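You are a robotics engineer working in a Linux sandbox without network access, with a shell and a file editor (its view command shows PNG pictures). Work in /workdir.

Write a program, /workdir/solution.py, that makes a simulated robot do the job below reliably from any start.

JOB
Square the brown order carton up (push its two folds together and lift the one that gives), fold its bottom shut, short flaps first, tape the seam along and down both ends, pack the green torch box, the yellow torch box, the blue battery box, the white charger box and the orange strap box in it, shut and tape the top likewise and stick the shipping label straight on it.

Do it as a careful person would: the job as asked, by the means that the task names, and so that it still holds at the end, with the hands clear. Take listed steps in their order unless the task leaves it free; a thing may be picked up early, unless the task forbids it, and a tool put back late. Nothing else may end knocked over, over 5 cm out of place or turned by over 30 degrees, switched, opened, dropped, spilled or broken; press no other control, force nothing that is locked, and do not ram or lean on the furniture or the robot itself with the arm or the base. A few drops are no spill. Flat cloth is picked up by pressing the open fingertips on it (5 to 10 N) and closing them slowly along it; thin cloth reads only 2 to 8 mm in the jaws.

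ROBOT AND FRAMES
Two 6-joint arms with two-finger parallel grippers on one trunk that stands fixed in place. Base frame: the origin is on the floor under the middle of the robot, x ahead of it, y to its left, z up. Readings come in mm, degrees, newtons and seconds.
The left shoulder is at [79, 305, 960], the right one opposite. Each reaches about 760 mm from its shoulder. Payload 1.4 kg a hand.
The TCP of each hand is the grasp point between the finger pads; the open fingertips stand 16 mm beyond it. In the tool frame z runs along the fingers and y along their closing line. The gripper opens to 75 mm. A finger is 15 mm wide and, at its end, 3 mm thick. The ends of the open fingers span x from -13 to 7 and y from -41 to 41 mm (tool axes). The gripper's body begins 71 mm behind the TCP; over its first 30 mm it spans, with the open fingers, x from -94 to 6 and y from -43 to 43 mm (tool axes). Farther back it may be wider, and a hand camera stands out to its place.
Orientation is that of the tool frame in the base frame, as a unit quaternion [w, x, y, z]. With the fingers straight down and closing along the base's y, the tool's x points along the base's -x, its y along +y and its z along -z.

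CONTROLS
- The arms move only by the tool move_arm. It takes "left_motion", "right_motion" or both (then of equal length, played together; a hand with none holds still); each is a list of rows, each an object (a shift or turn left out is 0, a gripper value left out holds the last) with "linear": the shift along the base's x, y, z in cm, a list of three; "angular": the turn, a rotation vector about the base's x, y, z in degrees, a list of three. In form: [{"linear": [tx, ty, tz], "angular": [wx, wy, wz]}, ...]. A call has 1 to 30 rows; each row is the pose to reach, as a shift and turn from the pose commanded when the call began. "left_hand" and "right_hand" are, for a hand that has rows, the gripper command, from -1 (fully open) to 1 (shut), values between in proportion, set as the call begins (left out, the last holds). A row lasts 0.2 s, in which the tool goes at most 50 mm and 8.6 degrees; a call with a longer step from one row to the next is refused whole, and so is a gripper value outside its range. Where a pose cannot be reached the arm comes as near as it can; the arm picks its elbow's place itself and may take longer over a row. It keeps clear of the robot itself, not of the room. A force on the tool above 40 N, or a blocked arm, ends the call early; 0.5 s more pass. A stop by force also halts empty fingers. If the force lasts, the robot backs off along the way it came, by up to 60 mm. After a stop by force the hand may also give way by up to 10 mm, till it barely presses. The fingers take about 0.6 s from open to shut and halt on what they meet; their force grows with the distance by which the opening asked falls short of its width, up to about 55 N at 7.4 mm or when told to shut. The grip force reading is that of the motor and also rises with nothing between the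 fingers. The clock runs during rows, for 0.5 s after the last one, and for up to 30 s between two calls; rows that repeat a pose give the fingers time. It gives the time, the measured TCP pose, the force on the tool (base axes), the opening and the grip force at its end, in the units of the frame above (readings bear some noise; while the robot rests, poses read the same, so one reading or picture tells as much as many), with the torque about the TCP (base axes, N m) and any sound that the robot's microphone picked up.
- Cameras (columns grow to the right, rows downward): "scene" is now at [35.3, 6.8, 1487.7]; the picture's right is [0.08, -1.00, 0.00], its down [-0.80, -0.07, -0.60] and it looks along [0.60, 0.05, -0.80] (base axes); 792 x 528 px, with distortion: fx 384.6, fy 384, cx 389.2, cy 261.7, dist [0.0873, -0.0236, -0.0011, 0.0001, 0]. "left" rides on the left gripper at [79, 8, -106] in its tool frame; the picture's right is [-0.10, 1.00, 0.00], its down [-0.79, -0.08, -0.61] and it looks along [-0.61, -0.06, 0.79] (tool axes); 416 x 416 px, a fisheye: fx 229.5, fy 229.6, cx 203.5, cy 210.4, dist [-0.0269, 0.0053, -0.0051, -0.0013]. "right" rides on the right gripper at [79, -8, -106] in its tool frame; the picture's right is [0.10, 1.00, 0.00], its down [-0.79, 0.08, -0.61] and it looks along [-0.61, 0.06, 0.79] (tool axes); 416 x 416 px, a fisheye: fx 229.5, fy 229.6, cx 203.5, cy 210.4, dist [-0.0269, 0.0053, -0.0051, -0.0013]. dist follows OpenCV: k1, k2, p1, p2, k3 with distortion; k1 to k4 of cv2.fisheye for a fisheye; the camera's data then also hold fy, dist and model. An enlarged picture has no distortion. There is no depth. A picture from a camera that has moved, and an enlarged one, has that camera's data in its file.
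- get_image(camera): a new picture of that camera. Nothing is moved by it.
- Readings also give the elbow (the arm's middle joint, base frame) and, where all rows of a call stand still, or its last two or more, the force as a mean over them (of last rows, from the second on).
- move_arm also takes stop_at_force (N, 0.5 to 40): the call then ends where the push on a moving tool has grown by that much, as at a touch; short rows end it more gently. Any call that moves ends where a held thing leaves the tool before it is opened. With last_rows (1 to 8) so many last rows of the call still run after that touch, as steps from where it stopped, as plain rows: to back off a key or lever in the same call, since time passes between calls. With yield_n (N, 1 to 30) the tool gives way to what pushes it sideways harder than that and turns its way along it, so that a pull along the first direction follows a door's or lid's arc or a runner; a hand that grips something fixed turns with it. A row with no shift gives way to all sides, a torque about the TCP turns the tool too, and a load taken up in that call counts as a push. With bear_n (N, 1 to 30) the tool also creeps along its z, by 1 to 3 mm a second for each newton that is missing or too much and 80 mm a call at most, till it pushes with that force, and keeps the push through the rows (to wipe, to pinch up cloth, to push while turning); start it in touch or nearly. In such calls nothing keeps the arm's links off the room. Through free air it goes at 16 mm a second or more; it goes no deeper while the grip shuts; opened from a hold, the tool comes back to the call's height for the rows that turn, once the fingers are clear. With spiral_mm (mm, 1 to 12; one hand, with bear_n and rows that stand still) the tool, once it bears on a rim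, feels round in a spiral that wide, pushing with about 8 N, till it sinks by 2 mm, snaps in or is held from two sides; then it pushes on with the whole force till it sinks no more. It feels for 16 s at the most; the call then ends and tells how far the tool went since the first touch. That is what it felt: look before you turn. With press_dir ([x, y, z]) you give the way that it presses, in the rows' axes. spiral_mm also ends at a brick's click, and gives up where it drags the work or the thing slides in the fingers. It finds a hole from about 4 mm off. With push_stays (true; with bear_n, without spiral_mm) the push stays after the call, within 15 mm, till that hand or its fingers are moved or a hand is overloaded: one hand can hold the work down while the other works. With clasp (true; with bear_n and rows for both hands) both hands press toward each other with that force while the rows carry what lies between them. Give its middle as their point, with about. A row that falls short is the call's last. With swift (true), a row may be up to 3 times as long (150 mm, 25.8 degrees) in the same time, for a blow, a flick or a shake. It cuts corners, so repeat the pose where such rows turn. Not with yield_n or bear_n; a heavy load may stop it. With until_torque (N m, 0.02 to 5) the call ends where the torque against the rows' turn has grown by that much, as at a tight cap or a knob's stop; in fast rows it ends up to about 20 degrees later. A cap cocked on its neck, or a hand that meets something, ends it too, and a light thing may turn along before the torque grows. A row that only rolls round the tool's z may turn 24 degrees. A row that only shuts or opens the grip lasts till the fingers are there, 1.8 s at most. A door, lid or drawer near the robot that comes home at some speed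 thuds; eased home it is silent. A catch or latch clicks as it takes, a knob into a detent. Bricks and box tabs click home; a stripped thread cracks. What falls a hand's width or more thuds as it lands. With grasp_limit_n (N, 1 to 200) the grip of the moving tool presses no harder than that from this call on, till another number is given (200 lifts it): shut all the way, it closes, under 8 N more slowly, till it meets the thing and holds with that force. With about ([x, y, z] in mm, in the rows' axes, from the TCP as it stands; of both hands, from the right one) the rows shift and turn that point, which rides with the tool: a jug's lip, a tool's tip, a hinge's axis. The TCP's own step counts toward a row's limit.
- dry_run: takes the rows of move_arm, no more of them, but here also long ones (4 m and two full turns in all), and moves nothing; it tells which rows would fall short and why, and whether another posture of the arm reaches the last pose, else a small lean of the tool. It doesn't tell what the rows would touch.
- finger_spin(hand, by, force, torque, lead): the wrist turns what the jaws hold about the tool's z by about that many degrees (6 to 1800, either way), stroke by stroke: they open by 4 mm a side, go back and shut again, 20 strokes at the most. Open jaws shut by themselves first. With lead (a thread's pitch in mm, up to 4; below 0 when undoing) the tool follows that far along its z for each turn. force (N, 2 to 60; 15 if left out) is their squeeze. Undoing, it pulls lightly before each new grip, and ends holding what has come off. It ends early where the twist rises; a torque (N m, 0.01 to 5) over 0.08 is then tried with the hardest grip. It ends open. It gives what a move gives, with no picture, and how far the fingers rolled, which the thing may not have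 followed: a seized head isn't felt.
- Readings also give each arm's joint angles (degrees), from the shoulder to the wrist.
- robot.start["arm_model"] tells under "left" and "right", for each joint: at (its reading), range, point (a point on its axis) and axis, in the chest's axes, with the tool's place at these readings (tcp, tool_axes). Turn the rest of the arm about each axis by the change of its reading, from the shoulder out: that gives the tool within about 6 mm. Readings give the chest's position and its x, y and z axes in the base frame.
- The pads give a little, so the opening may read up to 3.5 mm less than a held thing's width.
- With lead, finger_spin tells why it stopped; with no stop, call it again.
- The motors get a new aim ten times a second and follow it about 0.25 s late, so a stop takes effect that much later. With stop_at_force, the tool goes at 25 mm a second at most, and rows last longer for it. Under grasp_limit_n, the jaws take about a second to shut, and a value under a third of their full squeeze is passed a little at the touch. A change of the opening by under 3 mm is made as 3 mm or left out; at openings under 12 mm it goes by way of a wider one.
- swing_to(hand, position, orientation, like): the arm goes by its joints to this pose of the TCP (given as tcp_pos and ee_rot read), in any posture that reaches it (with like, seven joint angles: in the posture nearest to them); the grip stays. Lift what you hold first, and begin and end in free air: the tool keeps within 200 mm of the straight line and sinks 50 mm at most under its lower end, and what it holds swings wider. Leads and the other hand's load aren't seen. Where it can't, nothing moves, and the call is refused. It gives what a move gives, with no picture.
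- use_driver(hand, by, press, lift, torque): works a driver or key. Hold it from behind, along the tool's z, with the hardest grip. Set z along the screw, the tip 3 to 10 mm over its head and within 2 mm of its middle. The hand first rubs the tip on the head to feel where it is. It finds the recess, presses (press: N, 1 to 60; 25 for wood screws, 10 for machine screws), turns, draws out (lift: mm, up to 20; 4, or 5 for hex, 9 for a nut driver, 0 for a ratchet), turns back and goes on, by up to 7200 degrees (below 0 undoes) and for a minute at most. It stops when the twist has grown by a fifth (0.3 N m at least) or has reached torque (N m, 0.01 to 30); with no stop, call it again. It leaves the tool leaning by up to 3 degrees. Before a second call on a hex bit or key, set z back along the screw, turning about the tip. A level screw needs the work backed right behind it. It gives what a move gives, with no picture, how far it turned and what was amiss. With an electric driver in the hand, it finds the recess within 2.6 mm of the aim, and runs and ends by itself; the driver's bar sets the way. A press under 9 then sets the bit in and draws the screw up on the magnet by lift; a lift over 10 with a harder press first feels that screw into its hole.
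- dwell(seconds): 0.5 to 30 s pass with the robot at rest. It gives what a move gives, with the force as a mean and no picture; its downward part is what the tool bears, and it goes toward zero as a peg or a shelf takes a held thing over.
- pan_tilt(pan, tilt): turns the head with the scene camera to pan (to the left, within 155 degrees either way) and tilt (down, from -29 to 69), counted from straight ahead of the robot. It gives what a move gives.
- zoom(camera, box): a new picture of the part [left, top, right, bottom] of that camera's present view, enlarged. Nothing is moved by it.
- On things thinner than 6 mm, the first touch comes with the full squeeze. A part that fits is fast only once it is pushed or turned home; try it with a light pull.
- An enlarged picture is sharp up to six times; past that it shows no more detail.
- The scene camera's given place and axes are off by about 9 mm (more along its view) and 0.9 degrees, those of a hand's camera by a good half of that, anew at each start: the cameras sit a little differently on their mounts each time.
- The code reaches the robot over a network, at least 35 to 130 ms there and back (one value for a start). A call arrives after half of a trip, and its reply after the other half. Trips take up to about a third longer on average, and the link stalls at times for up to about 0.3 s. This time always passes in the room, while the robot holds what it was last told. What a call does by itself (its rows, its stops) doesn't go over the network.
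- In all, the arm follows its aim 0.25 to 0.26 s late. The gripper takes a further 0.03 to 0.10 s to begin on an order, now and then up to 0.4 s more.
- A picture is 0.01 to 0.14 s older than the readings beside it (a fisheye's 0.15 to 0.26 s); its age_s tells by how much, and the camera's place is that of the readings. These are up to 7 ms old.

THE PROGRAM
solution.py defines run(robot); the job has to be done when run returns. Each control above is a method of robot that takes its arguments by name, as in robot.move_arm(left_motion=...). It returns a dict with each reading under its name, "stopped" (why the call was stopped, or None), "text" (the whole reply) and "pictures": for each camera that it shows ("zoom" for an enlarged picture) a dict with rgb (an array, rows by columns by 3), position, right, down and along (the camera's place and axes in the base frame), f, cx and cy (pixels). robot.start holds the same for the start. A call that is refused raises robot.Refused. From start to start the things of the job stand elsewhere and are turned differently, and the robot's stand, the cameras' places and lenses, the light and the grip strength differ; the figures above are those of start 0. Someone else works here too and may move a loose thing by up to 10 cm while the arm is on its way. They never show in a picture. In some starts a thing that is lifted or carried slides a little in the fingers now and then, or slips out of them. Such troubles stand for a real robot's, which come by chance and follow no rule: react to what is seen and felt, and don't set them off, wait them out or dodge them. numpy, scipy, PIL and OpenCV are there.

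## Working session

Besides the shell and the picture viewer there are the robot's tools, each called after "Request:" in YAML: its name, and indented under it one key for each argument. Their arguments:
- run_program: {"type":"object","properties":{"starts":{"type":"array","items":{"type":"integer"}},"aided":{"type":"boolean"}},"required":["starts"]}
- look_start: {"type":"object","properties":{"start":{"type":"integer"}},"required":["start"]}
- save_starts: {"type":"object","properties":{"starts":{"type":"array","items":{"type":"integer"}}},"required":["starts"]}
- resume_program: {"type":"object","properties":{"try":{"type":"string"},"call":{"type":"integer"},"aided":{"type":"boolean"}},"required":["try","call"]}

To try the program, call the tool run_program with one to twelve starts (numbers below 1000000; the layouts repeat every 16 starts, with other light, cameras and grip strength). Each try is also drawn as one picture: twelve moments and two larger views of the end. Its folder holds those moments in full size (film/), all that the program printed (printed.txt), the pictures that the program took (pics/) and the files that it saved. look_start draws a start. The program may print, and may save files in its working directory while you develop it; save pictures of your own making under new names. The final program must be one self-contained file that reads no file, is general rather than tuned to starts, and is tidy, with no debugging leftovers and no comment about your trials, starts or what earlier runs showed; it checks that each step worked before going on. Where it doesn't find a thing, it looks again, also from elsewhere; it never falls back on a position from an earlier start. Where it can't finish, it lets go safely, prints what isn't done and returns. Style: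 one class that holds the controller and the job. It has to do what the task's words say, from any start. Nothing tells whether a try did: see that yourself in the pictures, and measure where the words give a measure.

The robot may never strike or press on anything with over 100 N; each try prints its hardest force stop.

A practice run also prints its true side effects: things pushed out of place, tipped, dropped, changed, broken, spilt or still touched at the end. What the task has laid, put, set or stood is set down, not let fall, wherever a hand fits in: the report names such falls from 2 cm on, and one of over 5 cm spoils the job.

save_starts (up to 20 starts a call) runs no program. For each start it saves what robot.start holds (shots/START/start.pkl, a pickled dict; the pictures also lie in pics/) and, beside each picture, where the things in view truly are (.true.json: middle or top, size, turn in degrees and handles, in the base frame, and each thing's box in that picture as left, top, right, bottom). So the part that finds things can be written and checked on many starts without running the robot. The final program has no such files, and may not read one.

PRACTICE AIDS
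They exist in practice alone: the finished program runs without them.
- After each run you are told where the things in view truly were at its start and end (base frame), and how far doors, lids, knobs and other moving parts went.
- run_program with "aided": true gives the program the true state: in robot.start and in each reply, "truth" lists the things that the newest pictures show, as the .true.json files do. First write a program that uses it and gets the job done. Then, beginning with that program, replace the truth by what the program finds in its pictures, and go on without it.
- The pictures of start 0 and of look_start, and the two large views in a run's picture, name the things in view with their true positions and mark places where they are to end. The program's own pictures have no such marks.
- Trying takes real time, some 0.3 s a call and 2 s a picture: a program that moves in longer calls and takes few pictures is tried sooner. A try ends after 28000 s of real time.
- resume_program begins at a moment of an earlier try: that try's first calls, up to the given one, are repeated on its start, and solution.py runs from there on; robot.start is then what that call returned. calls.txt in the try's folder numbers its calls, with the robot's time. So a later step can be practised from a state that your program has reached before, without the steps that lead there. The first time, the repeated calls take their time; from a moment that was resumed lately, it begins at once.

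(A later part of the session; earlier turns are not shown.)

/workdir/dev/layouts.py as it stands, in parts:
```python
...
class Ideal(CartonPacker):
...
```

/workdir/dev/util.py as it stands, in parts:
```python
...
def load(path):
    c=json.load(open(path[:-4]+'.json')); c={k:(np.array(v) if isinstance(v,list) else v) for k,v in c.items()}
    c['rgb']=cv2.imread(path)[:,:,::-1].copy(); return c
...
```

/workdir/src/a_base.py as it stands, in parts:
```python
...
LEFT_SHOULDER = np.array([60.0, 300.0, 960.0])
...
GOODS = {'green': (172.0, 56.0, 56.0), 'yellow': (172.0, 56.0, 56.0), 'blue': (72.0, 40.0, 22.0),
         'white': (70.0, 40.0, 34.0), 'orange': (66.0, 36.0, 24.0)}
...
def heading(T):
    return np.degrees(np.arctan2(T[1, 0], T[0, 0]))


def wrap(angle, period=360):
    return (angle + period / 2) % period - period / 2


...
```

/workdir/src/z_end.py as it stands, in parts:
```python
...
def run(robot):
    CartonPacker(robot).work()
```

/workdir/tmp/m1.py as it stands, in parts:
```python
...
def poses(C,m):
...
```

```bash
cd /workdir; for r in 158_start80:239:263 158_start77:289:333; do IFS=: read n a b <<<$r; awk -F'[# ]' -v a=$a -v b=$b '$2>=a && $2<=b' runs/$n/log.txt | grep -E "grip:|!|back_off.* l p|Trouble|park.* l p" | sed -E 's/lag \[[^]]*\]//; s/ +/ /g' | cut -c1-190; done; cat > tmp/w.py <<'E'
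import pickle,glob,re,sys
for run,a,b in(('158_start80',243,250),('158_start80',258,266),('158_start77',323,333)):
    for i in range(a,b):
        try: s=pickle.load(open('/workdir/runs/%s/state_%d.pkl'%(run,i),'rb'))
        except Exception as e: print(i,'none'); continue
        r=s['reading']; print(run[-2:],i,r['left_grip_width'],r['left_gripper_force'],r['left_tcp_pos'],r['clock'],s['opening']['left'])
E
python3 tmp/w.py; sed -n 244,247p runs/158_start80/calls.txt | cut -c1-300
```

```text
#244 grip:745<close_on:1843 l p [637.4 448.5 783.8] F [-0.2 -0.4 0.5] w 67.3 q [-19 69 45 46 88 85]
#245 ! take_box:1866<pack_box:1942 ['stopped in row 5 (left hand): the held thing left the tool; the commanded pose is now the measured one']
#247 Trouble ('stopped in row 5 (left hand): the held thing left the tool; the commanded pose is now the measured one') take_box:1866<pack_box:1942
#248 back_off:847<let_go:2085 l p [626.4 445.3 830.8] F [0.2 0. 0.3] w 0.0 q [-19 63 47 51 88 85]
#250 travel:838<park:850 l p [ 118.1 567.6 1048.9] F [ 0.4 -2.3 -1.9] w 0.0 q [-75 0 88 80 90 -20]
#259 grip:745<close_on:1843 l p [639.6 449. 785.1] F [0.8 0.5 1.9] w 66.0 q [-19 71 42 48 88 86]
#260 ! take_box:1866<pack_box:1942 ['stopped in row 5 (left hand): the held thing left the tool; the commanded pose is now the measured one']
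#262 Trouble ('stopped in row 5 (left hand): the held thing left the tool; the commanded pose is now the measured one') take_box:1866<pack_box:1942
#263 back_off:847<let_go:2085 l p [619.3 413.1 829.4] F [-0.6 0.5 -1.7] w 59.1 q [-16 63 46 56 90 89]
#294 grip:745<close_on:1843 l p [664.3 422.7 790.3] F [-0.6 -0.5 0.9] w 64.6 q [ -10 71 40 51 81 -116]
#295 ! take_box:1866<pack_box:1942 ['stopped in row 5 (left hand): the held thing left the tool; the commanded pose is now the measured one']
#297 Trouble ('stopped in row 5 (left hand): the held thing left the tool; the commanded pose is now the measured one') take_box:1866<pack_box:1942
#298 back_off:847<let_go:2085 l p [646.6 376.5 885.4] F [2.1 1.1 0.3] w 0.6 q [ -6 60 38 63 82 -112]
#300 travel:838<park:850 l p [ 114.4 567.9 1050.6] F [0.7 0.8 0.6] w 0.6 q [-75 0 87 80 90 -21]
#309 grip:745<close_on:1843 l p [664.8 419.5 789.1] F [-0.4 0.7 1.3] w 65.1 q [ -10 71 40 50 81 -116]
#310 ! take_box:1866<pack_box:1942 ['stopped in row 5 (left hand): the held thing left the tool; the commanded pose is now the measured one']
#312 Trouble ('stopped in row 5 (left hand): the held thing left the tool; the commanded pose is now the measured one') take_box:1866<pack_box:1942
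#313 back_off:847<let_go:2085 l p [650. 368.6 881.3] F [-6.9 0.2 -0.9] w 0.0 q [ -5 61 38 62 83 -111]
#315 travel:838<park:850 l p [ 116.8 566.8 1049.3] F [ 0.3 -0.2 0.4] w 0.0 q [-75 0 88 80 90 -20]
#324 grip:745<close_on:1843 l p [662.7 410.5 787.7] F [0.1 0.3 1.9] w 64.5 q [ -7 72 39 52 90 -114]
#325 ! take_box:1866<pack_box:1942 ['stopped in row 5 (left hand): the held thing left the tool; the commanded pose is now the measured one']
#327 Trouble ('stopped in row 5 (left hand): the held thing left the tool; the commanded pose is now the measured one') take_box:1866<pack_box:1942
#328 back_off:847<let_go:2085 l p [643.6 407.9 806.7] F [-1.1 -0.2 -0.1] w 57.6 q [ -7 71 35 62 90 -114]
#330 travel:838<park:850 l p [ 116. 565.8 1046. ] F [ 0. 1. -0.2] w 57.6 q [-75 0 88 80 90 -20]
243 none
244 none
245 none
246 none
247 none
248 none
249 none
258 none
259 none
260 none
261 none
262 none
263 none
264 none
265 none
323 none
324 none
325 none
326 none
327 none
328 none
329 none
330 none
331 none
332 none
244 502.9 s move_arm
245 505.5 s move_arm
246 506.3 s swing_to
247 507.1 s swing_to
```

```bash
cd /workdir; for d in runs/158_*; do echo -n "$d: "; awk '/STEP 8/{f=1} /STEP 13/{f=0} f' $d/log.txt | grep -E "grip:[0-9]+<close_on|take_box.*<pack_box.* l p" | grep -vE "travel" | sed -E 's/.*(grip|take_box).* w ([0-9.]+).*/\1 \2/' | sed 's/grip/g/; s/take_box/t/' | tr '\n' ' '; echo; done
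```

```text
runs/158_start68: g 65.8 t 57.8 g 55.8 t 55.8 g 0.0 t 66.1 g 0.0 t 66.6 g 0.0 t 66.1 g 0.6 t 66.1 g 0.5 t 65.4 g 0.0 t 66.2 g 39.8 t 39.8 g 0.0 t 65.6 g 0.0 t 65.6 g 33.1 t 33.1 g 35.4 t 35.4 
runs/158_start69: g 59.9 t 56.2 g 55.8 t 55.8 g 39.8 t 39.8 g 39.6 t 39.6 g 35.2 t 35.2 
runs/158_start70: g 56.0 t 55.4 g 56.0 t 55.4 g 40.0 t 40.0 g 39.7 t 39.7 g 35.4 t 35.4 
runs/158_start71: g 55.9 t 55.9 g 57.7 t 56.1 g 40.3 t 40.3 g 35.0 t 35.0 g 36.3 t 36.3 
runs/158_start73: g 56.0 t 56.0 g 56.2 t 56.0 g 40.2 t 40.2 g 39.4 t 39.4 g 35.5 t 35.5 
runs/158_start75: t 75.1 t 75.1 t 75.1 g 55.8 t 55.8 g 55.8 t 55.8 g 40.3 t 40.1 g 39.2 t 39.2 g 35.3 t 35.3 
runs/158_start76: g 55.2 t 55.2 g 55.7 t 55.7 g 39.8 t 39.8 g 39.6 t 39.6 g 35.3 t 35.3 
runs/158_start77: g 63.0 g 64.6 g 65.1 g 64.5 
runs/158_start79: 
runs/158_start80: g 67.3 g 66.0 
runs/158_start82: g 55.9 t 55.9 g 55.5 t 55.5 g 40.0 t 40.0 g 40.0 t 40.0 g 36.3 t 36.3 
runs/158_start83: 
```

```bash
cd /workdir; for d in runs/1[0-5]*; do [ -f $d/log.txt ] || continue; o=$(awk '/STEP 8/{f=1} /STEP 10/{f=0} f' $d/log.txt | grep -E "grip:[0-9]+<close_on|take_box.*<pack_box.* l p|! take_box|draw_nearer.* l p" | grep -vE "^#[0-9]+ travel:[0-9]+<take" | sed -E 's/.*travel.*draw_nearer.*/D/; s/.*draw_nearer.*//; s/.*! take_box.*/STOP/; s/.*(grip|take_box).* w ([0-9.]+).*/\1\2/' | sed 's/grip/g/; s/take_box/t/' | tr '\n' ' ' | tr -s ' '); s=${d##*start}; [ -n "$o" ] && echo "S$((10#${s%%_*}%16)) ${d#runs/}: $o"; done | sort -k1.2n | cut -c1-150; cat tmp/t6.py | head -60; cat dev/layouts.py
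```

```text
S0 101_start0: D D g64.6 t60.0 
S0 138_start48: D D g66.0 STOP g66.0 STOP g65.0 t57.5 g55.0 t55.0 
S0 158_start80: D D g67.3 STOP g66.0 STOP 
S1 101_start1: g57.8 t55.3 
S1 102_start1: g57.6 t56.9 g60.7 t57.2 D g41.0 t41.0 D g41.0 t41.0 D D g23.6 t23.6 
S2 138_start50: g55.9 t55.9 g55.9 t55.9 
S2 158_start82: g55.9 t55.9 g55.5 t55.5 
S3 101_start3: g61.9 t59.4 
S3 102_start3: g62.6 t59.4 g56.5 t56.5 g40.1 t40.1 g39.5 t39.5 g35.5 t35.5 
S4 138_start52: D D g61.8 t56.0 g56.0 t56.0 
S4 158_start68: D D g65.8 t57.8 g55.8 t55.8 
S5 158_start69: g59.9 t56.2 g55.8 t55.8 
S6 158_start70: g56.0 t55.4 g56.0 t55.4 
S7 138_start55: g56.0 t56.0 g60.5 t55.6 
S7 158_start71: g55.9 t55.9 g57.7 t56.1 
S8 137_start24: g63.6 STOP g64.0 STOP g64.6 t58.3 g55.5 t55.5 g39.7 t39.7 g39.1 t39.1 g35.1 t35.1 
S8 138_start56: g65.3 t61.7 g55.4 t55.4 
S9 158_start73: g56.0 t56.0 g56.2 t56.0 
S10 137_start26: g55.1 t55.1 g56.2 t56.2 g41.2 t41.2 D g39.3 t39.3 D g35.9 t35.9 
S10 138_start58: g55.1 t55.1 g56.3 t56.3 
S11 138_start59: D D g55.9 t55.9 g55.7 t55.7 
S11 158_start75: D D D D D D D D D D D D D D t75.1 t75.1 t75.1 g55.8 t55.8 g55.8 t55.8 
S12 158_start76: g55.2 t55.2 g55.7 t55.7 
S13 158_start77: g63.0 STOP D D D D D D g64.6 STOP g65.1 STOP g64.5 STOP 
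S14 138_start62: g56.2 t56.2 g55.7 t55.7 
exec(open('dev/layouts.py').read())
_d=CartonPacker.draw_nearer
def dn(c,k,s):
    a=c.poses[k][:3,3].copy(); c.make_way(k,s); c.skip=(k,); m=c.make_way; c.make_way=lambda *a:0; _d(c,k,s); del c.make_way; c.skip=(); c.info.append('draw %s %.0f/%.0f'%(k[0],np.linalg.norm(c.poses[k][:3,3]-a),np.linalg.norm(s)))
CartonPacker.draw_nearer=dn
_t=CartonPacker.take_box
def tb(c,k,o):
    c.fakew={}; g=c.grip
    def grip(h,op,rest=4,**kw):
        c.skip=(k,'order board'); g(h,op,rest); c.fakew={'left':GOODS[k][1]} if op==0 else {}
    c.grip=grip; l=_t(c,k,o); del c.grip; c.skip=(); c.fakew={}; T=c.aim['left']
    c.info.append('%s %d/%d'%(k[0],l,np.degrees(np.arcsin(abs(T[2,1]))))); return l
CartonPacker.take_box=tb
def one(s):
    t=time.time(); c=Ideal(s); c.lying=False; c.shear=90.; c.lower=SHUT; r,l=c.lane(); c.set_carton((400,np.clip(70,r+150,l-150),0)); c.info=[]
    attempt(c,lambda:[c.pack_box(k) for k in GOODS]); c.worst={k:{a:b for a,b in w.items() if a=='ik' or not k.startswith(('desc','close_on'))} for k,w in c.worst.items()}
    return ' '.join(map(str,(s,c.place[1].round(),','.join(c.info),'%.0fs'%(time.time()-t),c.report(0))))
from multiprocessing import Pool
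for o in Pool(2).imap(one,[int(a) for a in sys.argv[1:]] or range(16)): print(o,flush=True)
"""true layouts from shots -> a packer with ideal arms and no vision"""
exec(open('/workdir/dev/off.py').read())
def truth_of(s):
    t=[]
    for cam in ('scene','left','right'):
        u=json.load(open('/workdir/shots/%d/pics/000_%s.true.json'%(s,cam))); t+=u if isinstance(u,list) else u['things']
    return {x['name']:x for x in t}
LAY=[(515,127,-10),(390,179,7),(449,233,10),(529,130,0),(508,77,4),(439,130,19),(402,84,13),(435,132,9),(418,232,-5),(398,126,3),(502,228,12),(515,173,-1),(413,76,-11),(493,126,-5),(378,103,1),(336,176,-8)]
CARDS=json.load(open('/workdir/dev/cards.json')) if os.path.exists('/workdir/dev/cards.json') else {}
class Ideal(CartonPacker):
    def __init__(c,s):
        super().__init__(Fake()); c.robot.hook=c.check; c.opening={h:0 for h in HANDS}; T=truth_of(s); c.worst={}; c.skip=()
        l=T['shipping label']; L=c.poses['label']=level(*l['centre'][:2],wrap(l['yaw']+90,180),823); c.set_gun(L@pose((-67,155.5,-46))); c.poses['gun home']=c.poses['gun']
        c.solids['feeder']=[solid(L,(26,0,-38),(114,116,76)),solid(L,(0,0,0),(*LABEL_SIZE,2))]
        for k in GOODS:
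            t=[x for n,x in T.items() if n.startswith(k)][0]; c.poses[k]=level(*t['centre'][:2],t['yaw'],t['centre'][2]); c.solids[k]=[solid(c.poses[k],(0,0,0),GOODS[k])]
        g,y=c.poses['green'][:3,3],c.poses['yellow'][:3,3]; p=g+120*unit(y-g)
        c.poses['order board']=level(*p[:2],heading(c.poses['green'])); c.poses['tools board']=L@pose((-65,70,-83))
        for n,size in (('order board',(210,320,8)),('tools board',(340,270,8))): c.solids[n]=[solid(c.poses[n],(0,0,4),size)]
        c.solids['card']=[sign_solid(level(*CARDS.get(str(s),(LAY[s][0]+250,80,0))))]
        x,y,w=LAY[s]; c.set_carton((*apply(level(x,y,w),(0,-90,0))[:2],w)); c.head=dict(position=vec(35,0,1488))
    def check(c,hands):
        f=sys._getframe(3)
        while f.f_code.co_name in('call','send','play','go','go_both','grip','squeeze','roll','_roll'): f=f.f_back
        w=c.worst.setdefault('%s:%d'%(f.f_code.co_name,(f.f_back if f.f_code.co_name=='travel' else f).f_lineno),{})
        def low(k,v):
            if v<w.get(k,1e9): w[k]=v
        B={}
        for h in HANDS:
            q,m=solve(h,c.robot.T[h]); B[h]=c.beads(h,q,c.opening[h])
            if h in hands:
                low('ik',m)
                for n,sol in c.solids.items():
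                    if n not in c.skip and (n!='carton' or f.f_code.co_name=='travel'): low(n,gap_to_solids(B[h][UPPER_BEADS:]+(0,0,1000,0),[(shifted(T,1000*Z),s) for T,s in sol]))
        low('arms',gap_to_beads(B['left'],B['right'])-20)
    def report(c,limit=12):
        out='; '.join('%s: %s'%(n,' '.join('%s=%.0f'%kv for kv in w.items() if kv[1]<(5 if kv[0]=='ik' else limit))) for n,w in c.worst.items() if any(v<(5 if k=='ik' else limit) for k,v in w.items())); c.worst={}; return out
for _n in dir(CartonPacker):
    if _n.startswith('see_'): setattr(Ideal,_n,lambda *a,**k:None)
Ideal.box_has_moved=lambda *a:False
def attempt(c,f,*a,**k):
    try: f(*a,**k)
    except RuntimeError as e:
        import traceback; c.worst['ERR %s %s'%(e,[(x.name,x.lineno) for x in traceback.extract_tb(e.__traceback__)[1:]])]={'ik':-99}
_w=CartonPacker.width
Ideal.width=lambda c,h:max(_w(c,h),getattr(c,'fakew',{}).get(h,0))
def gun_step(c,f,*a,**k):
    c.fakew={'right':23}; attempt(c,f,*a,**k); c.fakew={}
Ideal.sight_gun=lambda *a,**k:None
Ideal.tape_shows=lambda *a:True
def _roll(c,*st,**k):
    CartonPacker.roll(c,*st,**k); y,z=st[-1][:2]; return vec(0,y+5*(y<0),z),True
Ideal.roll=_roll
Ideal.fold_far_flap=lambda c:(c.go(right=[shifted(c.tool('right'),8*Z),*[shifted(c.on_far_flap(c.rim(),-20),c.rim()[:3,:3]@s) for s in ((-96,-165,0),(0,-110,0),(0,0,0))]]),c.fold_long_flap('right',0))
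```

View /workdir/start0/pics/000_scene.png

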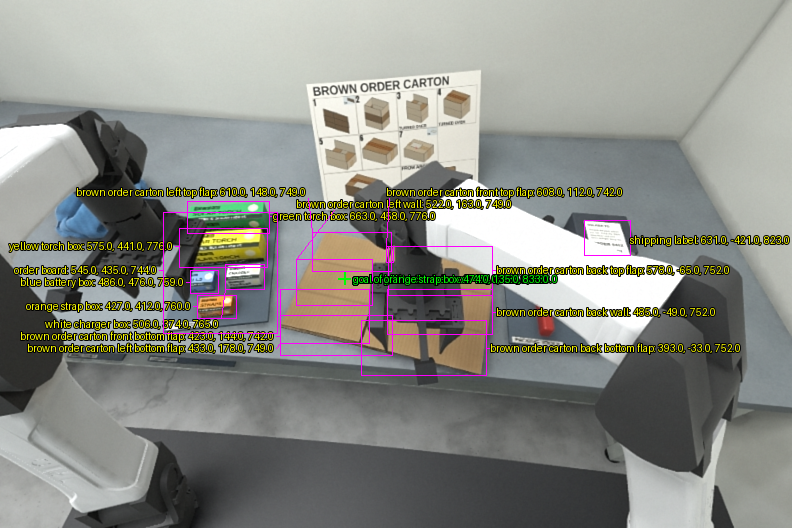

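```bash
cd /workdir; for r in 158_start75 158_start77; do echo $r; awk '/STEP 8/{f=1} /STEP 9/{f=0} f' runs/$r/log.txt | grep -E "see_box|draw_nearer:182[67]|Trouble|take_box.* l p" | sed -E 's/ err.*//; s/ F \[.*//; s/\.0\b//g; s/[][]//g; s/ +/ /g; s/draw_nearer:182/d/; s/<[a-z_]+:[0-9]+ l p//' | awk '{k=$2 $3 $4 $5; if(k!=p) print; p=k}' | cut -c1-70 | head -62 | paste - - ; done
```

```text
158_start75
#235 see_box green 568.7 611.8 776. 	#236 see_box yellow 576.8 522.4 776. 
#238 d6 633.5 558.2 824. lag -13.5 -5.4 -27.3	#239 d7 611.7 547.5 823.3 lag -27.1 -14.6 -34.4
#242 see_box yellow 561.8 518.1 776. 	#243 see_box green 555.8 584.1 776. 
#245 d6 613.1 615.6 825. lag -12.7 -6.4 -29. 	#246 d7 588.5 600.5 824.1 lag -29.7 -18.3 -36.2
#247 d8 587.4 598.1 860.5 lag -2. 0.8 3.2	#249 see_box green 536.7 570.7 776. 
#250 see_box green 536.9 570.7 776. 	#253 d6 596.3 609.4 824.6 lag -11.7 -9.2 -27.9
#254 d7 586.2 604.1 824.1 lag -27.7 -17. -36.2	#255 d8 584.1 603.7 857.8 lag 1.9 -1.8 5.9
#257 see_box green 531.4 569.5 776. 	#258 see_box green 531.5 569.6 776. 
#261 d6 592.2 607.1 824.7 lag -11.1 -6.8 -26.4	#262 d7 583.9 603.3 824.6 lag -29.3 -16.6 -34.3
#263 d8 580. 598.6 859.9 lag 1.5 3. 4.2	#265 see_box green 526.7 568.1 776. 
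#266 see_box green 526.5 568.1 776. 	#269 d6 588.3 605.3 824.5 lag -12.7 -6.6 -26. 
#270 d7 576.3 599.9 823.9 lag -27.2 -14.8 -33.4	#271 d8 574.5 599. 858.8 lag 1.6 1. 5.4
#273 see_box green 518.6 565.2 776. 	#274 see_box green 518.9 565.2 776. 
#275 see_box green 519. 565.2 776. 	#277 d6 579. 604.7 824.3 lag -9.3 -8.1 -24.2
#278 d7 568. 599.4 823.8 lag -25.1 -16.8 -30.8	#279 d8 569.5 600.7 867.9 lag -0.5 -3.3 -3.4
#281 see_box green 512.9 563. 776. 	#282 see_box green 512.7 562.9 776. 
#283 see_box green 512.7 563. 776. 	#285 d6 576. 601.6 823.7 lag -12.6 -6.8 -23.3
#286 d7 564. 595.8 824.1 lag -27.4 -15.2 -30.9	#287 d8 562.1 594.9 864.6 lag 0.8 0.7 -0.1
#289 see_box green 506.5 561. 776. 	#290 see_box green 506.4 561. 776. 
#293 d6 565.8 600. 824.1 lag -8.6 -6.9 -23.4	#294 d7 557.6 596.4 823.7 lag -27.4 -17.7 -30.4
#295 d8 555.4 595.2 861.5 lag 1.4 -1.4 3.1	#297 see_box green 501.9 558.9 776. 
#298 see_box green 502.2 558.8 776. 	#299 see_box green 502.2 558.9 776. 
#301 d6 563.9 598.1 823.7 lag -10.6 -6.9 -23. 	#302 d7 554.3 592.5 823.8 lag -27.9 -15.6 -30.3
#303 d8 551.8 590.8 860.9 lag 1.3 1.3 3.7	#305 see_box green 497.3 557.8 776. 
#306 see_box green 497.8 557.9 776. 	#307 see_box green 497.1 557.8 776. 
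#309 d6 558.6 596.7 823.9 lag -9.7 -6. -23. 	#310 d7 549. 591.2 823.8 lag -27. -15. -30.1
#311 d8 548. 590.8 859.4 lag 0.6 0.7 5.2	#313 see_box green 489.5 554. 776. 
#314 see_box green 489.6 554. 776. 	#317 d6 550.9 593.4 823.8 lag -9.4 -6.3 -22.6
#318 d7 541.8 588.8 823.6 lag -27.4 -16.2 -29.7	#319 d8 538.9 588.9 858.2 lag 2.4 -0.9 6.4
#321 see_box green 482.9 550.8 776. 	#321 Trouble ('the green box could not be taken') take_box:1872<pack_b
#327 see_box green 482.8 550.8 776. 	#328 see_box green 483.2 550.8 776. 
158_start77
#228 see_box green 682.4 428.8 776. 	#229 travel:838 669.3 419.8 836.9 lag -2.1 -0.7 -2.2
#237 Trouble ('stopped in row 6 (left hand): the held thing left the t	#243 see_box green 682.1 425.3 776. 
#244 see_box yellow 598.5 458.4 776. 	#246 d6 632.5 467.4 815.4 lag -8.7 -2.4 -15.1
#247 d7 623.7 466.3 814.6 lag -23.9 -5.2 -21.8	#250 see_box yellow 594.6 457.8 776. 
#251 see_box green 682.1 425.5 776. 	#253 d6 711. 431.9 810.2 lag -11. -0.3 -20.4
#254 d7 697.4 430.2 809.8 lag -23.7 -2.3 -30.1	#255 d8 700.7 431.8 855.9 lag 2.3 0.9 6. 
#257 see_box green 672. 424.1 776. 	#258 see_box green 672. 423.9 776. 
#259 see_box yellow 594.8 457.8 776. 	#261 d6 625.2 467.1 815.1 lag -5.1 -2.8 -14.7
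#262 d7 614. 465.5 814.6 lag -25.6 -6.6 -21.5	#265 see_box yellow 588.5 456.1 776. 
#266 see_box green 671.9 424. 776. 	#268 d6 702.3 431.1 811.3 lag -11.4 -0.7 -19.4
#269 d7 688.6 430.1 810.5 lag -24.7 -3.7 -28.3	#270 d8 693.1 431.1 856.8 lag 0.5 0.4 5.7
#272 see_box green 662.1 422. 776. 	#273 see_box green 662.1 422.3 776. 
#274 see_box yellow 588.5 456.1 776. 	#276 d6 620.9 466.7 815.1 lag -7.4 -4.2 -14.5
#277 d7 606.8 463.6 814.6 lag -25. -6.5 -21.3	#280 see_box yellow 578.7 453.8 776. 
#281 see_box green 662.2 422.6 776. 	#283 d6 692.7 430.1 812.6 lag -10.4 -1.1 -18.6
#284 d7 678.9 430.2 811.9 lag -24.4 -5.5 -27.1	#285 d8 683.7 430. 858.3 lag 0.5 0.1 4.8
#287 see_box green 652.9 420.7 776. 	#288 see_box green 652.9 420.8 776. 
#289 travel:838 640.9 426.8 834.4 lag 1.8 0.2 1.5	#297 Trouble ('stopped in row 5 (left hand): the held thing left the t
#303 see_box green 653.4 415.6 776. 	#304 travel:838 641. 418.6 836.9 lag 2.2 3.3 -1. 
#312 Trouble ('stopped in row 5 (left hand): the held thing left the t	#318 see_box green 656.8 411.1 776. 
#319 travel:838 647.6 407.4 842.5 lag -1.4 1.3 -3.6	#327 Trouble ('stopped in row 5 (left hand): the held thing left the t
```

```bash
cd /workdir; cat > tmp/bx.py <<'E'
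exec(open('dev/layouts.py').read())
for s in range(16):
    c=Ideal(s); print(s,' '.join('%s(%.0f,%.0f,%.0f)'%(k[0],*c.poses[k][:2,3],wrap(heading(c.poses[k])-90,180)) for k in GOODS), 'r=%.0f'%np.linalg.norm((c.poses['green'][:3,3]-LEFT_SHOULDER)[:2]))
E
python3 tmp/bx.py
```

```text
0 g(663,458,11) y(575,441,11) b(486,476,11) w(506,374,11) o(427,412,11) r=623
1 g(487,437,27) y(567,478,27) b(662,467,27) w(616,560,27) o(702,545,27) r=448
2 g(382,493,10) y(471,509,10) b(559,472,10) w(540,575,10) o(618,536,10) r=375
3 g(641,411,-14) y(554,433,-14) b(489,503,-14) w(464,402,-14) o(409,469,-14) r=592
4 g(758,442,24) y(676,405,24) b(582,420,24) w(625,325,24) o(540,344,24) r=712
5 g(596,436,-4) y(507,442,-4) b(430,500,-4) w(423,396,-4) o(357,453,-4) r=553
6 g(328,423,-18) y(413,395,-18) b(474,321,-18) w(506,420,-18) o(556,349,-18) r=295
7 g(536,411,7) y(626,422,7) b(711,380,7) w(699,483,7) o(775,440,7) r=489
8 g(645,503,-5) y(555,511,-5) b(480,570,-5) w(471,467,-5) o(405,525,-5) r=619
9 g(551,375,-38) y(480,431,-38) b(450,521,-38) w(385,440,-38) o(363,524,-38) r=497
10 g(430,571,-19) y(515,542,-19) b(574,467,-19) w(608,565,-19) o(657,493,-19) r=459
11 g(569,613,-85) y(576,523,-85) b(531,439,-85) w(635,448,-85) o(589,373,-85) r=598
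12 g(554,423,11) y(466,405,11) b(377,440,11) w(398,338,11) o(319,375,11) r=509
13 g(682,429,-19) y(597,459,-19) b(539,534,-19) w(505,436,-19) o(456,508,-19) r=635
14 g(580,355,0) y(490,355,0) b(410,408,0) w(409,304,0) o(340,357,0) r=523
15 g(603,442,-2) y(513,445,-2) b(435,500,-2) w(431,396,-2) o(363,450,-2) r=561
```

```bash
cd /workdir; cat src/g_label.py | head -75; grep -n "feel_down\|\.load\[" src/*.py | cut -c1-150; cat dev/ed.py
```

```text
    # ------------------------------------------------------------ the label

    def pinching(self, L, pitch, height=0.0):
        """The right hand's pose that has the near end of a label at L between its fingertips."""
        return L @ at_tip(vec(PINCH_DEPTH - LABEL_SIZE[0] / 2, 0, height), rot(Y, pitch) @ rot(X, 90) @ frame(X, -Z))

    def label_at(self, L, profile):
        """The pose near L at which a label with the given profile is seen, and how well it fits there."""
        def model(*place):
            return [label_parts(level(*place, L[2, 3]), profile)]

        view = self.close_up(L[:3, 3], 100)
        scores = [likeness(view, 'white')]
        place = fitted(view, scores, model, vec(*L[:2, 3], heading(L)), (5, 5, 3))
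        return level(*place, L[2, 3]), agreement(view, scores, model(*place))

    def take_label(self):
        for _ in range(4):
            self.see_label()
            L = self.poses['label']
            T, back = self.pinching(L, 28, 4), -L[:3, 0]
            self.travel(right=shifted(T, 50 * back), grip={'right': 28})
            self.see_label()
            if rows_between(L, self.poses['label'], 6, 4) > 1:
                continue
            self.go(right=shifted(T, 18 * back), step=10, rest=2)
            self.go(right=shifted(T, self.lag('right').clip(-8, 8)), step=8, rest=2)
            self.grip('right', 0, rest=6)
            self.go(right=[shifted(T, 12 * back + 8 * Z), shifted(T, 35 * back + 30 * Z), shifted(T, 50 * back + 100 * Z)], step=7, rest=3)
            if self.label_at(shifted(L, 50 * back + 40 * Z), HANGING)[1] > 0.4:
                self.load['right'] = strung(((0, 0, 30), (0, -12, 85), 38))
                return
            self.park('right')
        raise RuntimeError('the label could not be taken')

    def label_place(self):
        """Where the label belongs: lengthwise on the near flap, as the instruction card shows it."""
        return self.rim() @ pose((-45, 0, CARD / 2), rot(Z, 90))

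    def pressing_top(self, x, y, height, force=0.0):
        """The left hand with its shut fingers on the shut carton."""
        tip = apply(self.rim(), (x, y, CARD / 2 + height))
        return loaded('left', over_end('left', tip, 40, 0), (-force * Z, tip))

    def lay_label(self):
        """Let the label down on the carton, free end first, line it up by sight and press that end on before the fingers leave it."""
        self.see_carton(with_shear=True)
        if self.load['right'] is None:
            self.take_label()
        self.travel(right=self.pinching(self.label_place(), 22, 85), step=25)
        self.load['right'] = np.zeros((0, 4))  # still held, but no longer masked in pictures
        self.see_carton()
        L = self.label_place()
        for pitch, height, profile, shift, turn in ((22, 22, LANDING, 6, 3), (27, 4, LANDED, 3, 0.6)):
            for _ in range(4):
                self.go(right=self.pinching(L, pitch, height), step=6, rest=3)
                self.see_carton()
                seen, fit = self.label_at(self.label_place(), profile)
                if fit < 0.6:
                    raise RuntimeError('the label is not where the fingers should hold it')
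                if rows_between(seen, self.label_place(), shift, turn) < 1:
                    break
                L = self.label_place() @ inverse(seen) @ L
        self.travel(left=self.pressing_top(-45, 30, 35), grip={'left': 0})
        self.go(left=[self.pressing_top(-45, 30, 0, force) for force in (0, 9)], step=7, rest=3)
        self.load['right'] = None
        self.grip('right', 12)
        self.go(right=[shifted(self.pinching(L, 27, height), -back * L[:3, 0]) for back, height in ((30, 5), (60, 45))], step=6)
        self.go(left=[self.pressing_top(-45, 30, height) for height in (0, 35)], step=10)

    def rub_label(self):
        """Press the label on in its middle, then rub all over it, line by line."""
        def finger(x, y, force, height=0.0, drag=0.0):
            tip = apply(L, (x, y, height))
            return loaded('right', at_tip(tip, self.rim()[:3, :3] @ rot(X, 10) @ DOWN), (drag * L[:3, 0] - force * Z, tip))
src/b_motion.py:62:            if self.load[hand] is not None:
src/b_motion.py:63:                self.load[hand] = None
src/b_motion.py:88:            if self.load['right'] is not None and untouched in (reply['stopped'] or ''):
src/b_motion.py:141:    def feel_down(self, poses):
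src/b_motion.py:155:        if self.load[hand] is not None and not bare:
src/b_motion.py:156:            parts = np.vstack([parts, self.load[hand]])
src/b_motion.py:171:        sag = vec(0, 0, 0 if self.load[hand] is None else LOAD_SAG[hand], 0)
src/d_carton.py:56:        felt = self.feel_down(start(0))
src/e_tape.py:23:                    self.load['right'] = placed(inverse(self.gun_grip), GUN_BEADS)
src/e_tape.py:35:        self.load['right'] = None
src/f_pack.py:91:                self.load['left'] = placed(inverse(box_grip(size, offset, lean)), box_beads(size))
src/f_pack.py:106:        self.load['left'] = None
src/f_pack.py:134:                self.load['left'] = None
src/g_label.py:31:                self.load['right'] = strung(((0, 0, 30), (0, -12, 85), 38))
src/g_label.py:48:        if self.load['right'] is None:
src/g_label.py:51:        self.load['right'] = np.zeros((0, 4))  # still held, but no longer masked in pictures
src/g_label.py:66:        self.load['right'] = None
src/z_end.py:22:        if self.load['left'] is not None:
src/z_end.py:24:        if self.load['right'] is not None and 'gun' not in self.solids:
import re,sys
def sub(path,old,new):
    p='/workdir/src/'+path; s=open(p).read(); assert s.count(old)==1,(s.count(old),old[:60]); open(p,'w').write(s.replace(old,new))
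def redef(path,name,new):
    """replace a whole def (module level or method) by new text"""
    p='/workdir/src/'+path; s=open(p).read(); m=re.search(r'^( *)def %s\(.*?(?=^\1(?:def |class |# -|[A-Z_]+ = )|^(?:def |class |# -)|\Z)'%name,s,re.S|re.M); assert m,name
    tail='\n\n' if m.group(1) else '\n\n\n'
    open(p,'w').write(s[:m.start()]+(new.strip('\n')+tail if new else '')+s[m.end():])
```

```bash
cd /workdir; cat src/e_tape.py
```

```text
    # ------------------------------------------------------------ the tape gun

    def holding(self, G, *pushes):
        """The right hand's command that has the gun at G, bearing its weight and pushing as given."""
        return loaded('right', G @ self.gun_grip, (GUN_WEIGHT * Z, apply(G, GUN_CENTROID)), *pushes)

    def held_gun(self):
        return self.tool('right') @ inverse(self.gun_grip)

    def take_gun(self, slant=None):
        grip = handle_grip(slant)
        for _ in range(4):
            self.see_gun()
            G = self.poses['gun']
            self.travel(right=shifted(G @ grip, 85 * Z), grip={'right': 60})
            self.see_gun()
            if rows_between(G, self.poses['gun'], 9, 5) > 1:
                continue
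            if self.descend('right', G @ grip, 40 * Z) < 9:
                self.grip('right', 0, rest=5)
                if 17 < self.width('right') < 29:
                    self.gun_grip, self.roller_error = inverse(G) @ self.tool('right'), np.zeros(3)
                    self.load['right'] = placed(inverse(self.gun_grip), GUN_BEADS)
                    del self.solids['gun']
                    self.go(right=self.holding(shifted(G, 70 * Z)), step=15)
                    return
            self.grip('right', 60)
            self.go(right=shifted(G @ grip, 85 * Z))
            self.park('right')
        raise RuntimeError('the tape gun could not be taken')

    def lay_gun(self, G):
        self.travel(right=self.holding(shifted(G, 60 * Z)), step=28)
        self.go(right=[self.holding(shifted(G, 12 * Z)), shifted(G @ self.gun_grip, -2 * Z)], step=10, rest=3)
        self.load['right'] = None
        self.grip('right', 60)
        self.set_gun(G)
        self.go(right=shifted(self.aim['right'], 85 * Z))

    def ready_place(self):
        """Where the gun lies crosswise on its board, so that the hand can take it either way round."""
        def merit(G):
            raised = shifted(G, 70 * Z)
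            holds = [handle_grip(slant) for slant in (None, HIGH_SLANT, LOW_SLANT)]
            grips = [shifted(G @ hold, height * Z) for hold in holds for height in (0, 85)]
            grips += [loaded('right', raised @ hold, (GUN_WEIGHT * Z, raised[:3, 3])) for hold in holds]
            q, margin = solve('right', np.array(grips))
            hand, gun = self.beads('right', q, 60)[:, UPPER_BEADS:], placed(G, GUN_BEADS)
            return min(margin.min(), *(gap_to_solids(beads, self.solids['feeder'], floor=0).min() for beads in (hand, gun)))

        places = [self.poses['tools board'] @ level(x, y, yaw, GUN_HEIGHT - TABLE)
                  for y, yaw, x in itertools.product((-60, -45, -30, -75), (-90, -100, -80, -110, -70), (-85, -100, -70))]
        return max(places, key=lambda G: min(merit(G), 22))

    def lay_gun_ready(self):
        self.poses['gun ready'] = self.ready_place()
        self.take_gun()
        self.poses.setdefault('gun home', self.poses['gun'])
        self.lay_gun(self.poses['gun ready'])
        self.park('right')
        self.see_gun()

    def put_gun_back(self):
        for _ in range(3):
            self.take_gun()
            self.lay_gun(self.poses['gun home'])
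            self.park('right')
            self.see_gun()
            if rows_between(self.poses['gun'], self.poses['gun home'], 25, 12) < 1:
                return
        raise RuntimeError('the tape gun is not back in its place')

    # ------------------------------------------------------------ taping

    def seam(self):
        """Frame in the middle of the shut flaps, as the right hand's readings have it when the roller is there."""
        return shifted(self.rim(), CARD / 2 * Z - self.roller_error)

    def rolling(self, y, z, attitude, force=(0, 0)):
        """The right hand's command that has the roller at (y, z) in the seam's plane, pushing along y and z."""
        seam = self.seam()
        G = seam @ gun_on_seam(y, z, *attitude)
        return self.holding(G, (seam[:3, :3] @ vec(0, *force), apply(G, ROLLER)))

    def roll(self, *stages, step=8):
        """Take the gun through stages, each as rolling takes it. Returns where the roller got to, and whether tape came off the roll."""
        self.sounds = []
        self.go(right=[self.rolling(*stage) for stage in stages], step=step, turn=4, rest=2)
        return apply(inverse(self.seam()) @ self.held_gun(), ROLLER), 'rip' in self.sounds

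    def gauge_roller(self):
        """The roller rests on the flaps, which tells how far its height is from the readings."""
        self.roller_error[2] = self.rim()[2, 3] + CARD / 2 + 12 - apply(self.held_gun(), ROLLER)[2]

    def feel_top(self, attitude):
        """Lower the roller on the flaps until it no longer follows."""
        self.travel(right=self.rolling(-85, 75, attitude), step=28)
        last = np.inf
        for height in range(61, -38, -14):
            (_, _, z), _ = self.roll((-85, height, attitude), step=14)
            if last - z < 7:
                break
            last = z
        self.gauge_roller()
        self.roll((-85, 42, attitude), (-AT_WALL - 50, 42, attitude), (-AT_WALL - 50, 30, attitude), step=25)

    def sight_gun(self):
        """Look where the roller truly is, given its height, and whether the gun has turned in the jaws."""
        def seen_at(*error):
            return pose(roller + error[:3], from_rotvec(error[3:]) @ G[:3, :3]) @ pose(-ROLLER)

        def model(*error):
            return gun_layers(seen_at(*error), from_behind=G[1, 0] < -0.6)

        def turned(angle):
            error = (tcp - roller) - rot(G[:3, 1], angle) @ (tcp - roller)
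            return vec(*error[:2], self.roller_error[2], *(angle * G[:3, 1]))

        G, tcp = self.held_gun(), self.tool('right')[:3, 3]
        roller = apply(G, ROLLER)
        view = self.close_up(apply(G, (10, -15, 0)), 170, bare=True)
        tape, red, dark = (likeness(view, colour) for colour in ('tape', 'red', 'dark'))
        both = np.maximum(tape, red)
        scores = [score * (120 / view['f']) ** 2 for score in (both.clip(-1, 0), both.clip(0), (red.clip(0) - tape.clip(0)) / 2, dark)]
        error = max((fitted(view, scores, model, turned(angle), (8, 8, 0.01, 1.5, 1.5, 1.5)) for angle in (0, -9, 9)),
                    key=lambda error: covered(view, scores, model(*error)) - 0.02 * error[3:] @ error[3:])
        if agreement(view, [both], model(*error)) < 0.3:
            raise RuntimeError('the tape gun is not where the hand should hold it')
        if abs(error[3:] @ G[:3, 1]) > 5:
            self.gun_grip[:3, :3] = rot(Y, -error[3:] @ G[:3, 1]) @ self.gun_grip[:3, :3]
        self.roller_error = roller + error[:3] - apply(self.held_gun(), ROLLER)

    def see_seam(self):
        """The shut carton's place, set right by its seam: the tape on it or, as a raised flap's edge only seems farther, a near dark line."""
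        def merit(change):
            shift, turn = change
            columns = np.round(shift - xs[0] - ys * np.radians(turn)).astype(int)
            return score[np.arange(len(ys)), columns].sum() - 0.002 * shift ** 2 - 0.05 * turn ** 2

        view, xs, ys = self.see_carton(), np.arange(-60, 61), np.arange(-115, 116, 5)
        light, tape, seen = (self.top_values(view, image, xs, ys) for image in (view['tones'][2], likeness(view, 'tape'), view['unhidden']))
        line = (cv2.blur(light, (11, 1)) - light).clip(0, 0.1) * seen * (tape < 0) * (xs < 6)
        score = cv2.blur(tape.clip(0), (49, 1)) + 2 * line
        shift, turn = max(itertools.product(range(-18, 19), np.arange(-5, 5.1, 0.5)), key=merit)
        self.set_carton(self.place + vec(*shift * self.rim()[:2, 0], turn))

    def pinning(self, stance, height=0.0, force=(0, 0)):
        """The left hand pinning the carton by its seam, from above the right arm."""
        y, slew, pitch, roll = stance
        rim = self.rim()
        tip = apply(rim, (-6, y, CARD / 2 + height))
        T = at_tip(tip, rot(Z, slew) @ rot(Y, -pitch) @ DOWN @ rot(Z, roll))
        return loaded('left', T, (rim[:3, :3] @ vec(0, *force), tip))

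    def plan_left_end(self):
        """The gun's attitude for the left end wall, and the stance of the hand that pins an empty carton, that leave the most room.

        A gun that is slewed much lays no tape. The robot keeps the commanded poses apart,
        so there has to be room between those as well as between the true ones.
        """
        seam, obstacles = self.seam(), self.obstacles('carton')
        carton = [solid(seam, (0, 0, -100), (WIDTH, LENGTH, 200))]
        stages = ((110, 12, (0, -6)), (128, 12, (1, -3.5)), (147, 0, (0.5, -1.5)),
                  (AT_WALL, -16, (-7, 0)), (AT_WALL, -TAIL, (-7, -1.5)), (AT_WALL + 3, -TAIL + 8, (0, 0)))
        usual, spread = vec(58, 8, -2, -14, -18, 45, -10), vec(2.5, 3.2, 2.5, 10, 10, 3, 12)

        def lacks(change):
            attitude, stance = np.split(usual + spread * change, [3])
            true = [seam @ gun_on_seam(y, z, *attitude) @ self.gun_grip for y, z, _ in stages]
            q, margins = solve('right', np.array([true, [self.rolling(y, z, attitude, force) for y, z, force in stages]]))
            right, commanded = self.beads('right', q, bare=True)
            rooms = [3 * margins.min(0), 2 * gap_to_solids(right[:, UPPER_BEADS:], obstacles), 2 * gap_to_solids(right[:, UPPER_BEADS:], carton)]
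            if not self.packed:
                left = self.beads('left', solve('left', np.array([self.pinning(stance), self.pinning(stance, 0, (3, -9))]))[0], 0)
                rooms += [gap_to_beads(commanded, left[1]) - 14, gap_to_beads(right, left[0]) - 8]
            return np.concatenate([((28 - np.ravel(rooms)).clip(0) ** 2) / 25, 1.5 * change])

        change = least_squares(lacks, np.full(7, 0.1), bounds=(-2, 2), diff_step=0.3, max_nfev=15).x
        return np.split(usual + spread * change, [3])

    def tape_right_end(self):
        """Press the tape's end on the right wall and roll up over the edge.

        The arm sags so far under the gun that it would count as blocked if a move ended in a hard push, so each one eases off.
        """
        upright, low = ((-10, 0, tilt + (0 if self.lower == OPEN else 4)) for tilt in (0, 5))
        self.feel_top(upright)
        for aside in (0, 0, 10, -10):
            self.roll((-AT_WALL - 50, -50, low), step=25)
            self.see_seam()
            self.sight_gun()
            self.roller_error[0] += aside
            (_, y, _), _ = self.roll(*((-AT_WALL, -TAIL, low, (force, 0)) for force in (0, 5, 1.2)))
            self.roller_error[1] -= np.clip(y + AT_WALL - 3, -12, 15)
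            if self.roll(*[(-AT_WALL, -TAIL, low, (6.5, 0))] * 3, (-AT_WALL, -23, upright, (6, 0)),
                         *((-AT_WALL, -8, upright, (force, 0)) for force in (4.5, 4.5, 1.2)))[1]:
                break
            self.roll((-AT_WALL, -8, upright), (-AT_WALL - 40, -8, upright), step=20)
        else:
            raise RuntimeError('the tape does not stick')
        for lift in (0, 1, 2, 3):
            (_, y, z), _ = self.roll((-AT_WALL, -8, upright, (4.5, 0)), (-AT_WALL, 2, upright, (3, lift)), (-138, 8, upright, (2.3, lift)),
                                     (-132, 12, upright, (1.8, lift - 0.7)))
            if y > -124 and z > 5:
                self.roll((-122, 12, upright, (1.5, -3)), (-108, 12, (-8, 0, 0), (1.5, -5)), (-90, 12, (-5, 0, 0), (1.5, -6)))
                return
        raise RuntimeError('the roller does not come over the edge')

    def tape_along(self, start, end):
        """Roll from one stage on the seam to another, and once more if no tape comes off."""
        for _ in range(3):
            self.gauge_roller()
            self.sight_gun()
            if self.roll((*start, (0, -6)), (*end, (1, -6.5)))[1]:
                return
            self.roll(end, (end[0], 45, end[2]), (start[0] - 15, 45, start[2]), (start[0] - 15, *start[1:]), (start[0] - 15, *start[1:], (0, -6)), step=14)
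        raise RuntimeError('the tape does not stick')

    def tape_left_end(self, attitude):
        """Roll over the left edge and down the wall. Returns whether tape came off there."""
        for further in (0, 6, 12):
            (_, _, z), _ = self.roll(*((y + further, z, attitude, force) for y, z, force in (
                (128, 12, (1, -3.5)), (136, 10, (1, -2.5)), (141, 0, (0.5, -1.5)), (141, -10, (-0.5, -0.5)))))
            if z < -2:
                break
        else:
            raise RuntimeError('the roller does not come over the edge')
        for force in (7, 8.5, 10):
            self.roll((AT_WALL, -16, attitude, (-force, 0)))
            _, stuck = self.roll((AT_WALL, -TAIL, attitude, (-force, -1.5)))
            self.roll((AT_WALL + 3, -TAIL + 8, attitude))
            if stuck:
                return True
            self.roll((AT_WALL + 3, -16, attitude))
        return False

    def hold_flaps(self):
        """Have the left hand press both long flaps flat, and the right one out of the way."""
        if not self.holding_flaps:
            self.see_carton()
            self.slide_carton(self.work_place() + 20 * X, slack=25)
        self.park('right')
        if not self.holding_flaps:
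            self.reach_for(lambda: {'left': shifted(self.on_near_flap(self.rim(), 90), 50 * Z)}, self.see_carton, grip={'left': ASTRIDE_SEAM})
            self.go(left=self.on_near_flap(self.rim(), 90), step=12, rest=0)
        self.go(left=self.on_near_flap(self.rim(), 90, 8, beyond=8), step=12, rest=2)
        self.holding_flaps = True

    def tape_shows(self):
        """Whether tape is seen on the seam from end to end."""
        view = self.close_up(self.rim()[:3, 3], 170)
        return (self.top_values(view, likeness(view, 'tape'), np.linspace(-6, 6, 5), np.arange(-116, 117, 2)).mean(1) > 0).all()

    def tape_seam(self):
        """Up the right end, along the seam and down the left end. The left hand holds the flaps until the tape does."""
        self.hold_flaps()
        self.take_gun(HIGH_SLANT if self.lower == OPEN else LOW_SLANT)
        self.tape_right_end()
        self.tape_along((-85, 12, (-5, 0, 0)), (22, 12, (0, 0, 0)))

        T = self.tool('left')
        self.holding_flaps = False
        self.go(left=[T, shifted(T, (0, 10, 25)), shifted(T, (0, 60, 55))], step=14, grip={'left': ASTRIDE_SEAM + 6})
        self.travel(left=ALOFT, grip={'left': 0})
        attitude, _ = self.plan_left_end()
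        self.roll((50, 12, attitude, (0, -5.5)))
        self.see_seam()
        self.tape_along((55, 12, attitude), (110, 12, attitude))
        self.see_seam()
        attitude, stance = self.plan_left_end()
        self.roll((110, 12, attitude, (0, -6)))
        if not self.packed:
            self.travel(left=self.pinning(stance, 30))
            self.go(left=[self.pinning(stance, 0, force) for force in ((0, 0), (0, -8), (3, -9))], step=8, rest=2)
        stuck = self.tape_left_end(attitude)
        if not self.packed:
            self.go(left=[self.pinning(stance), self.pinning(stance, 30)], step=12, grip={'left': 6})
            self.travel(left=ALOFT)
        self.roll((AT_WALL + 12, -20, attitude), (AT_WALL + 12, 30, attitude), (100, 55, 0.6 * attitude), (0, 40, 0.1 * attitude), step=20)
        self.lay_gun(self.poses['gun ready'])
        self.park()
        self.see_seam()
        if not (stuck and self.tape_shows()):
            raise RuntimeError('the tape has a gap')
```

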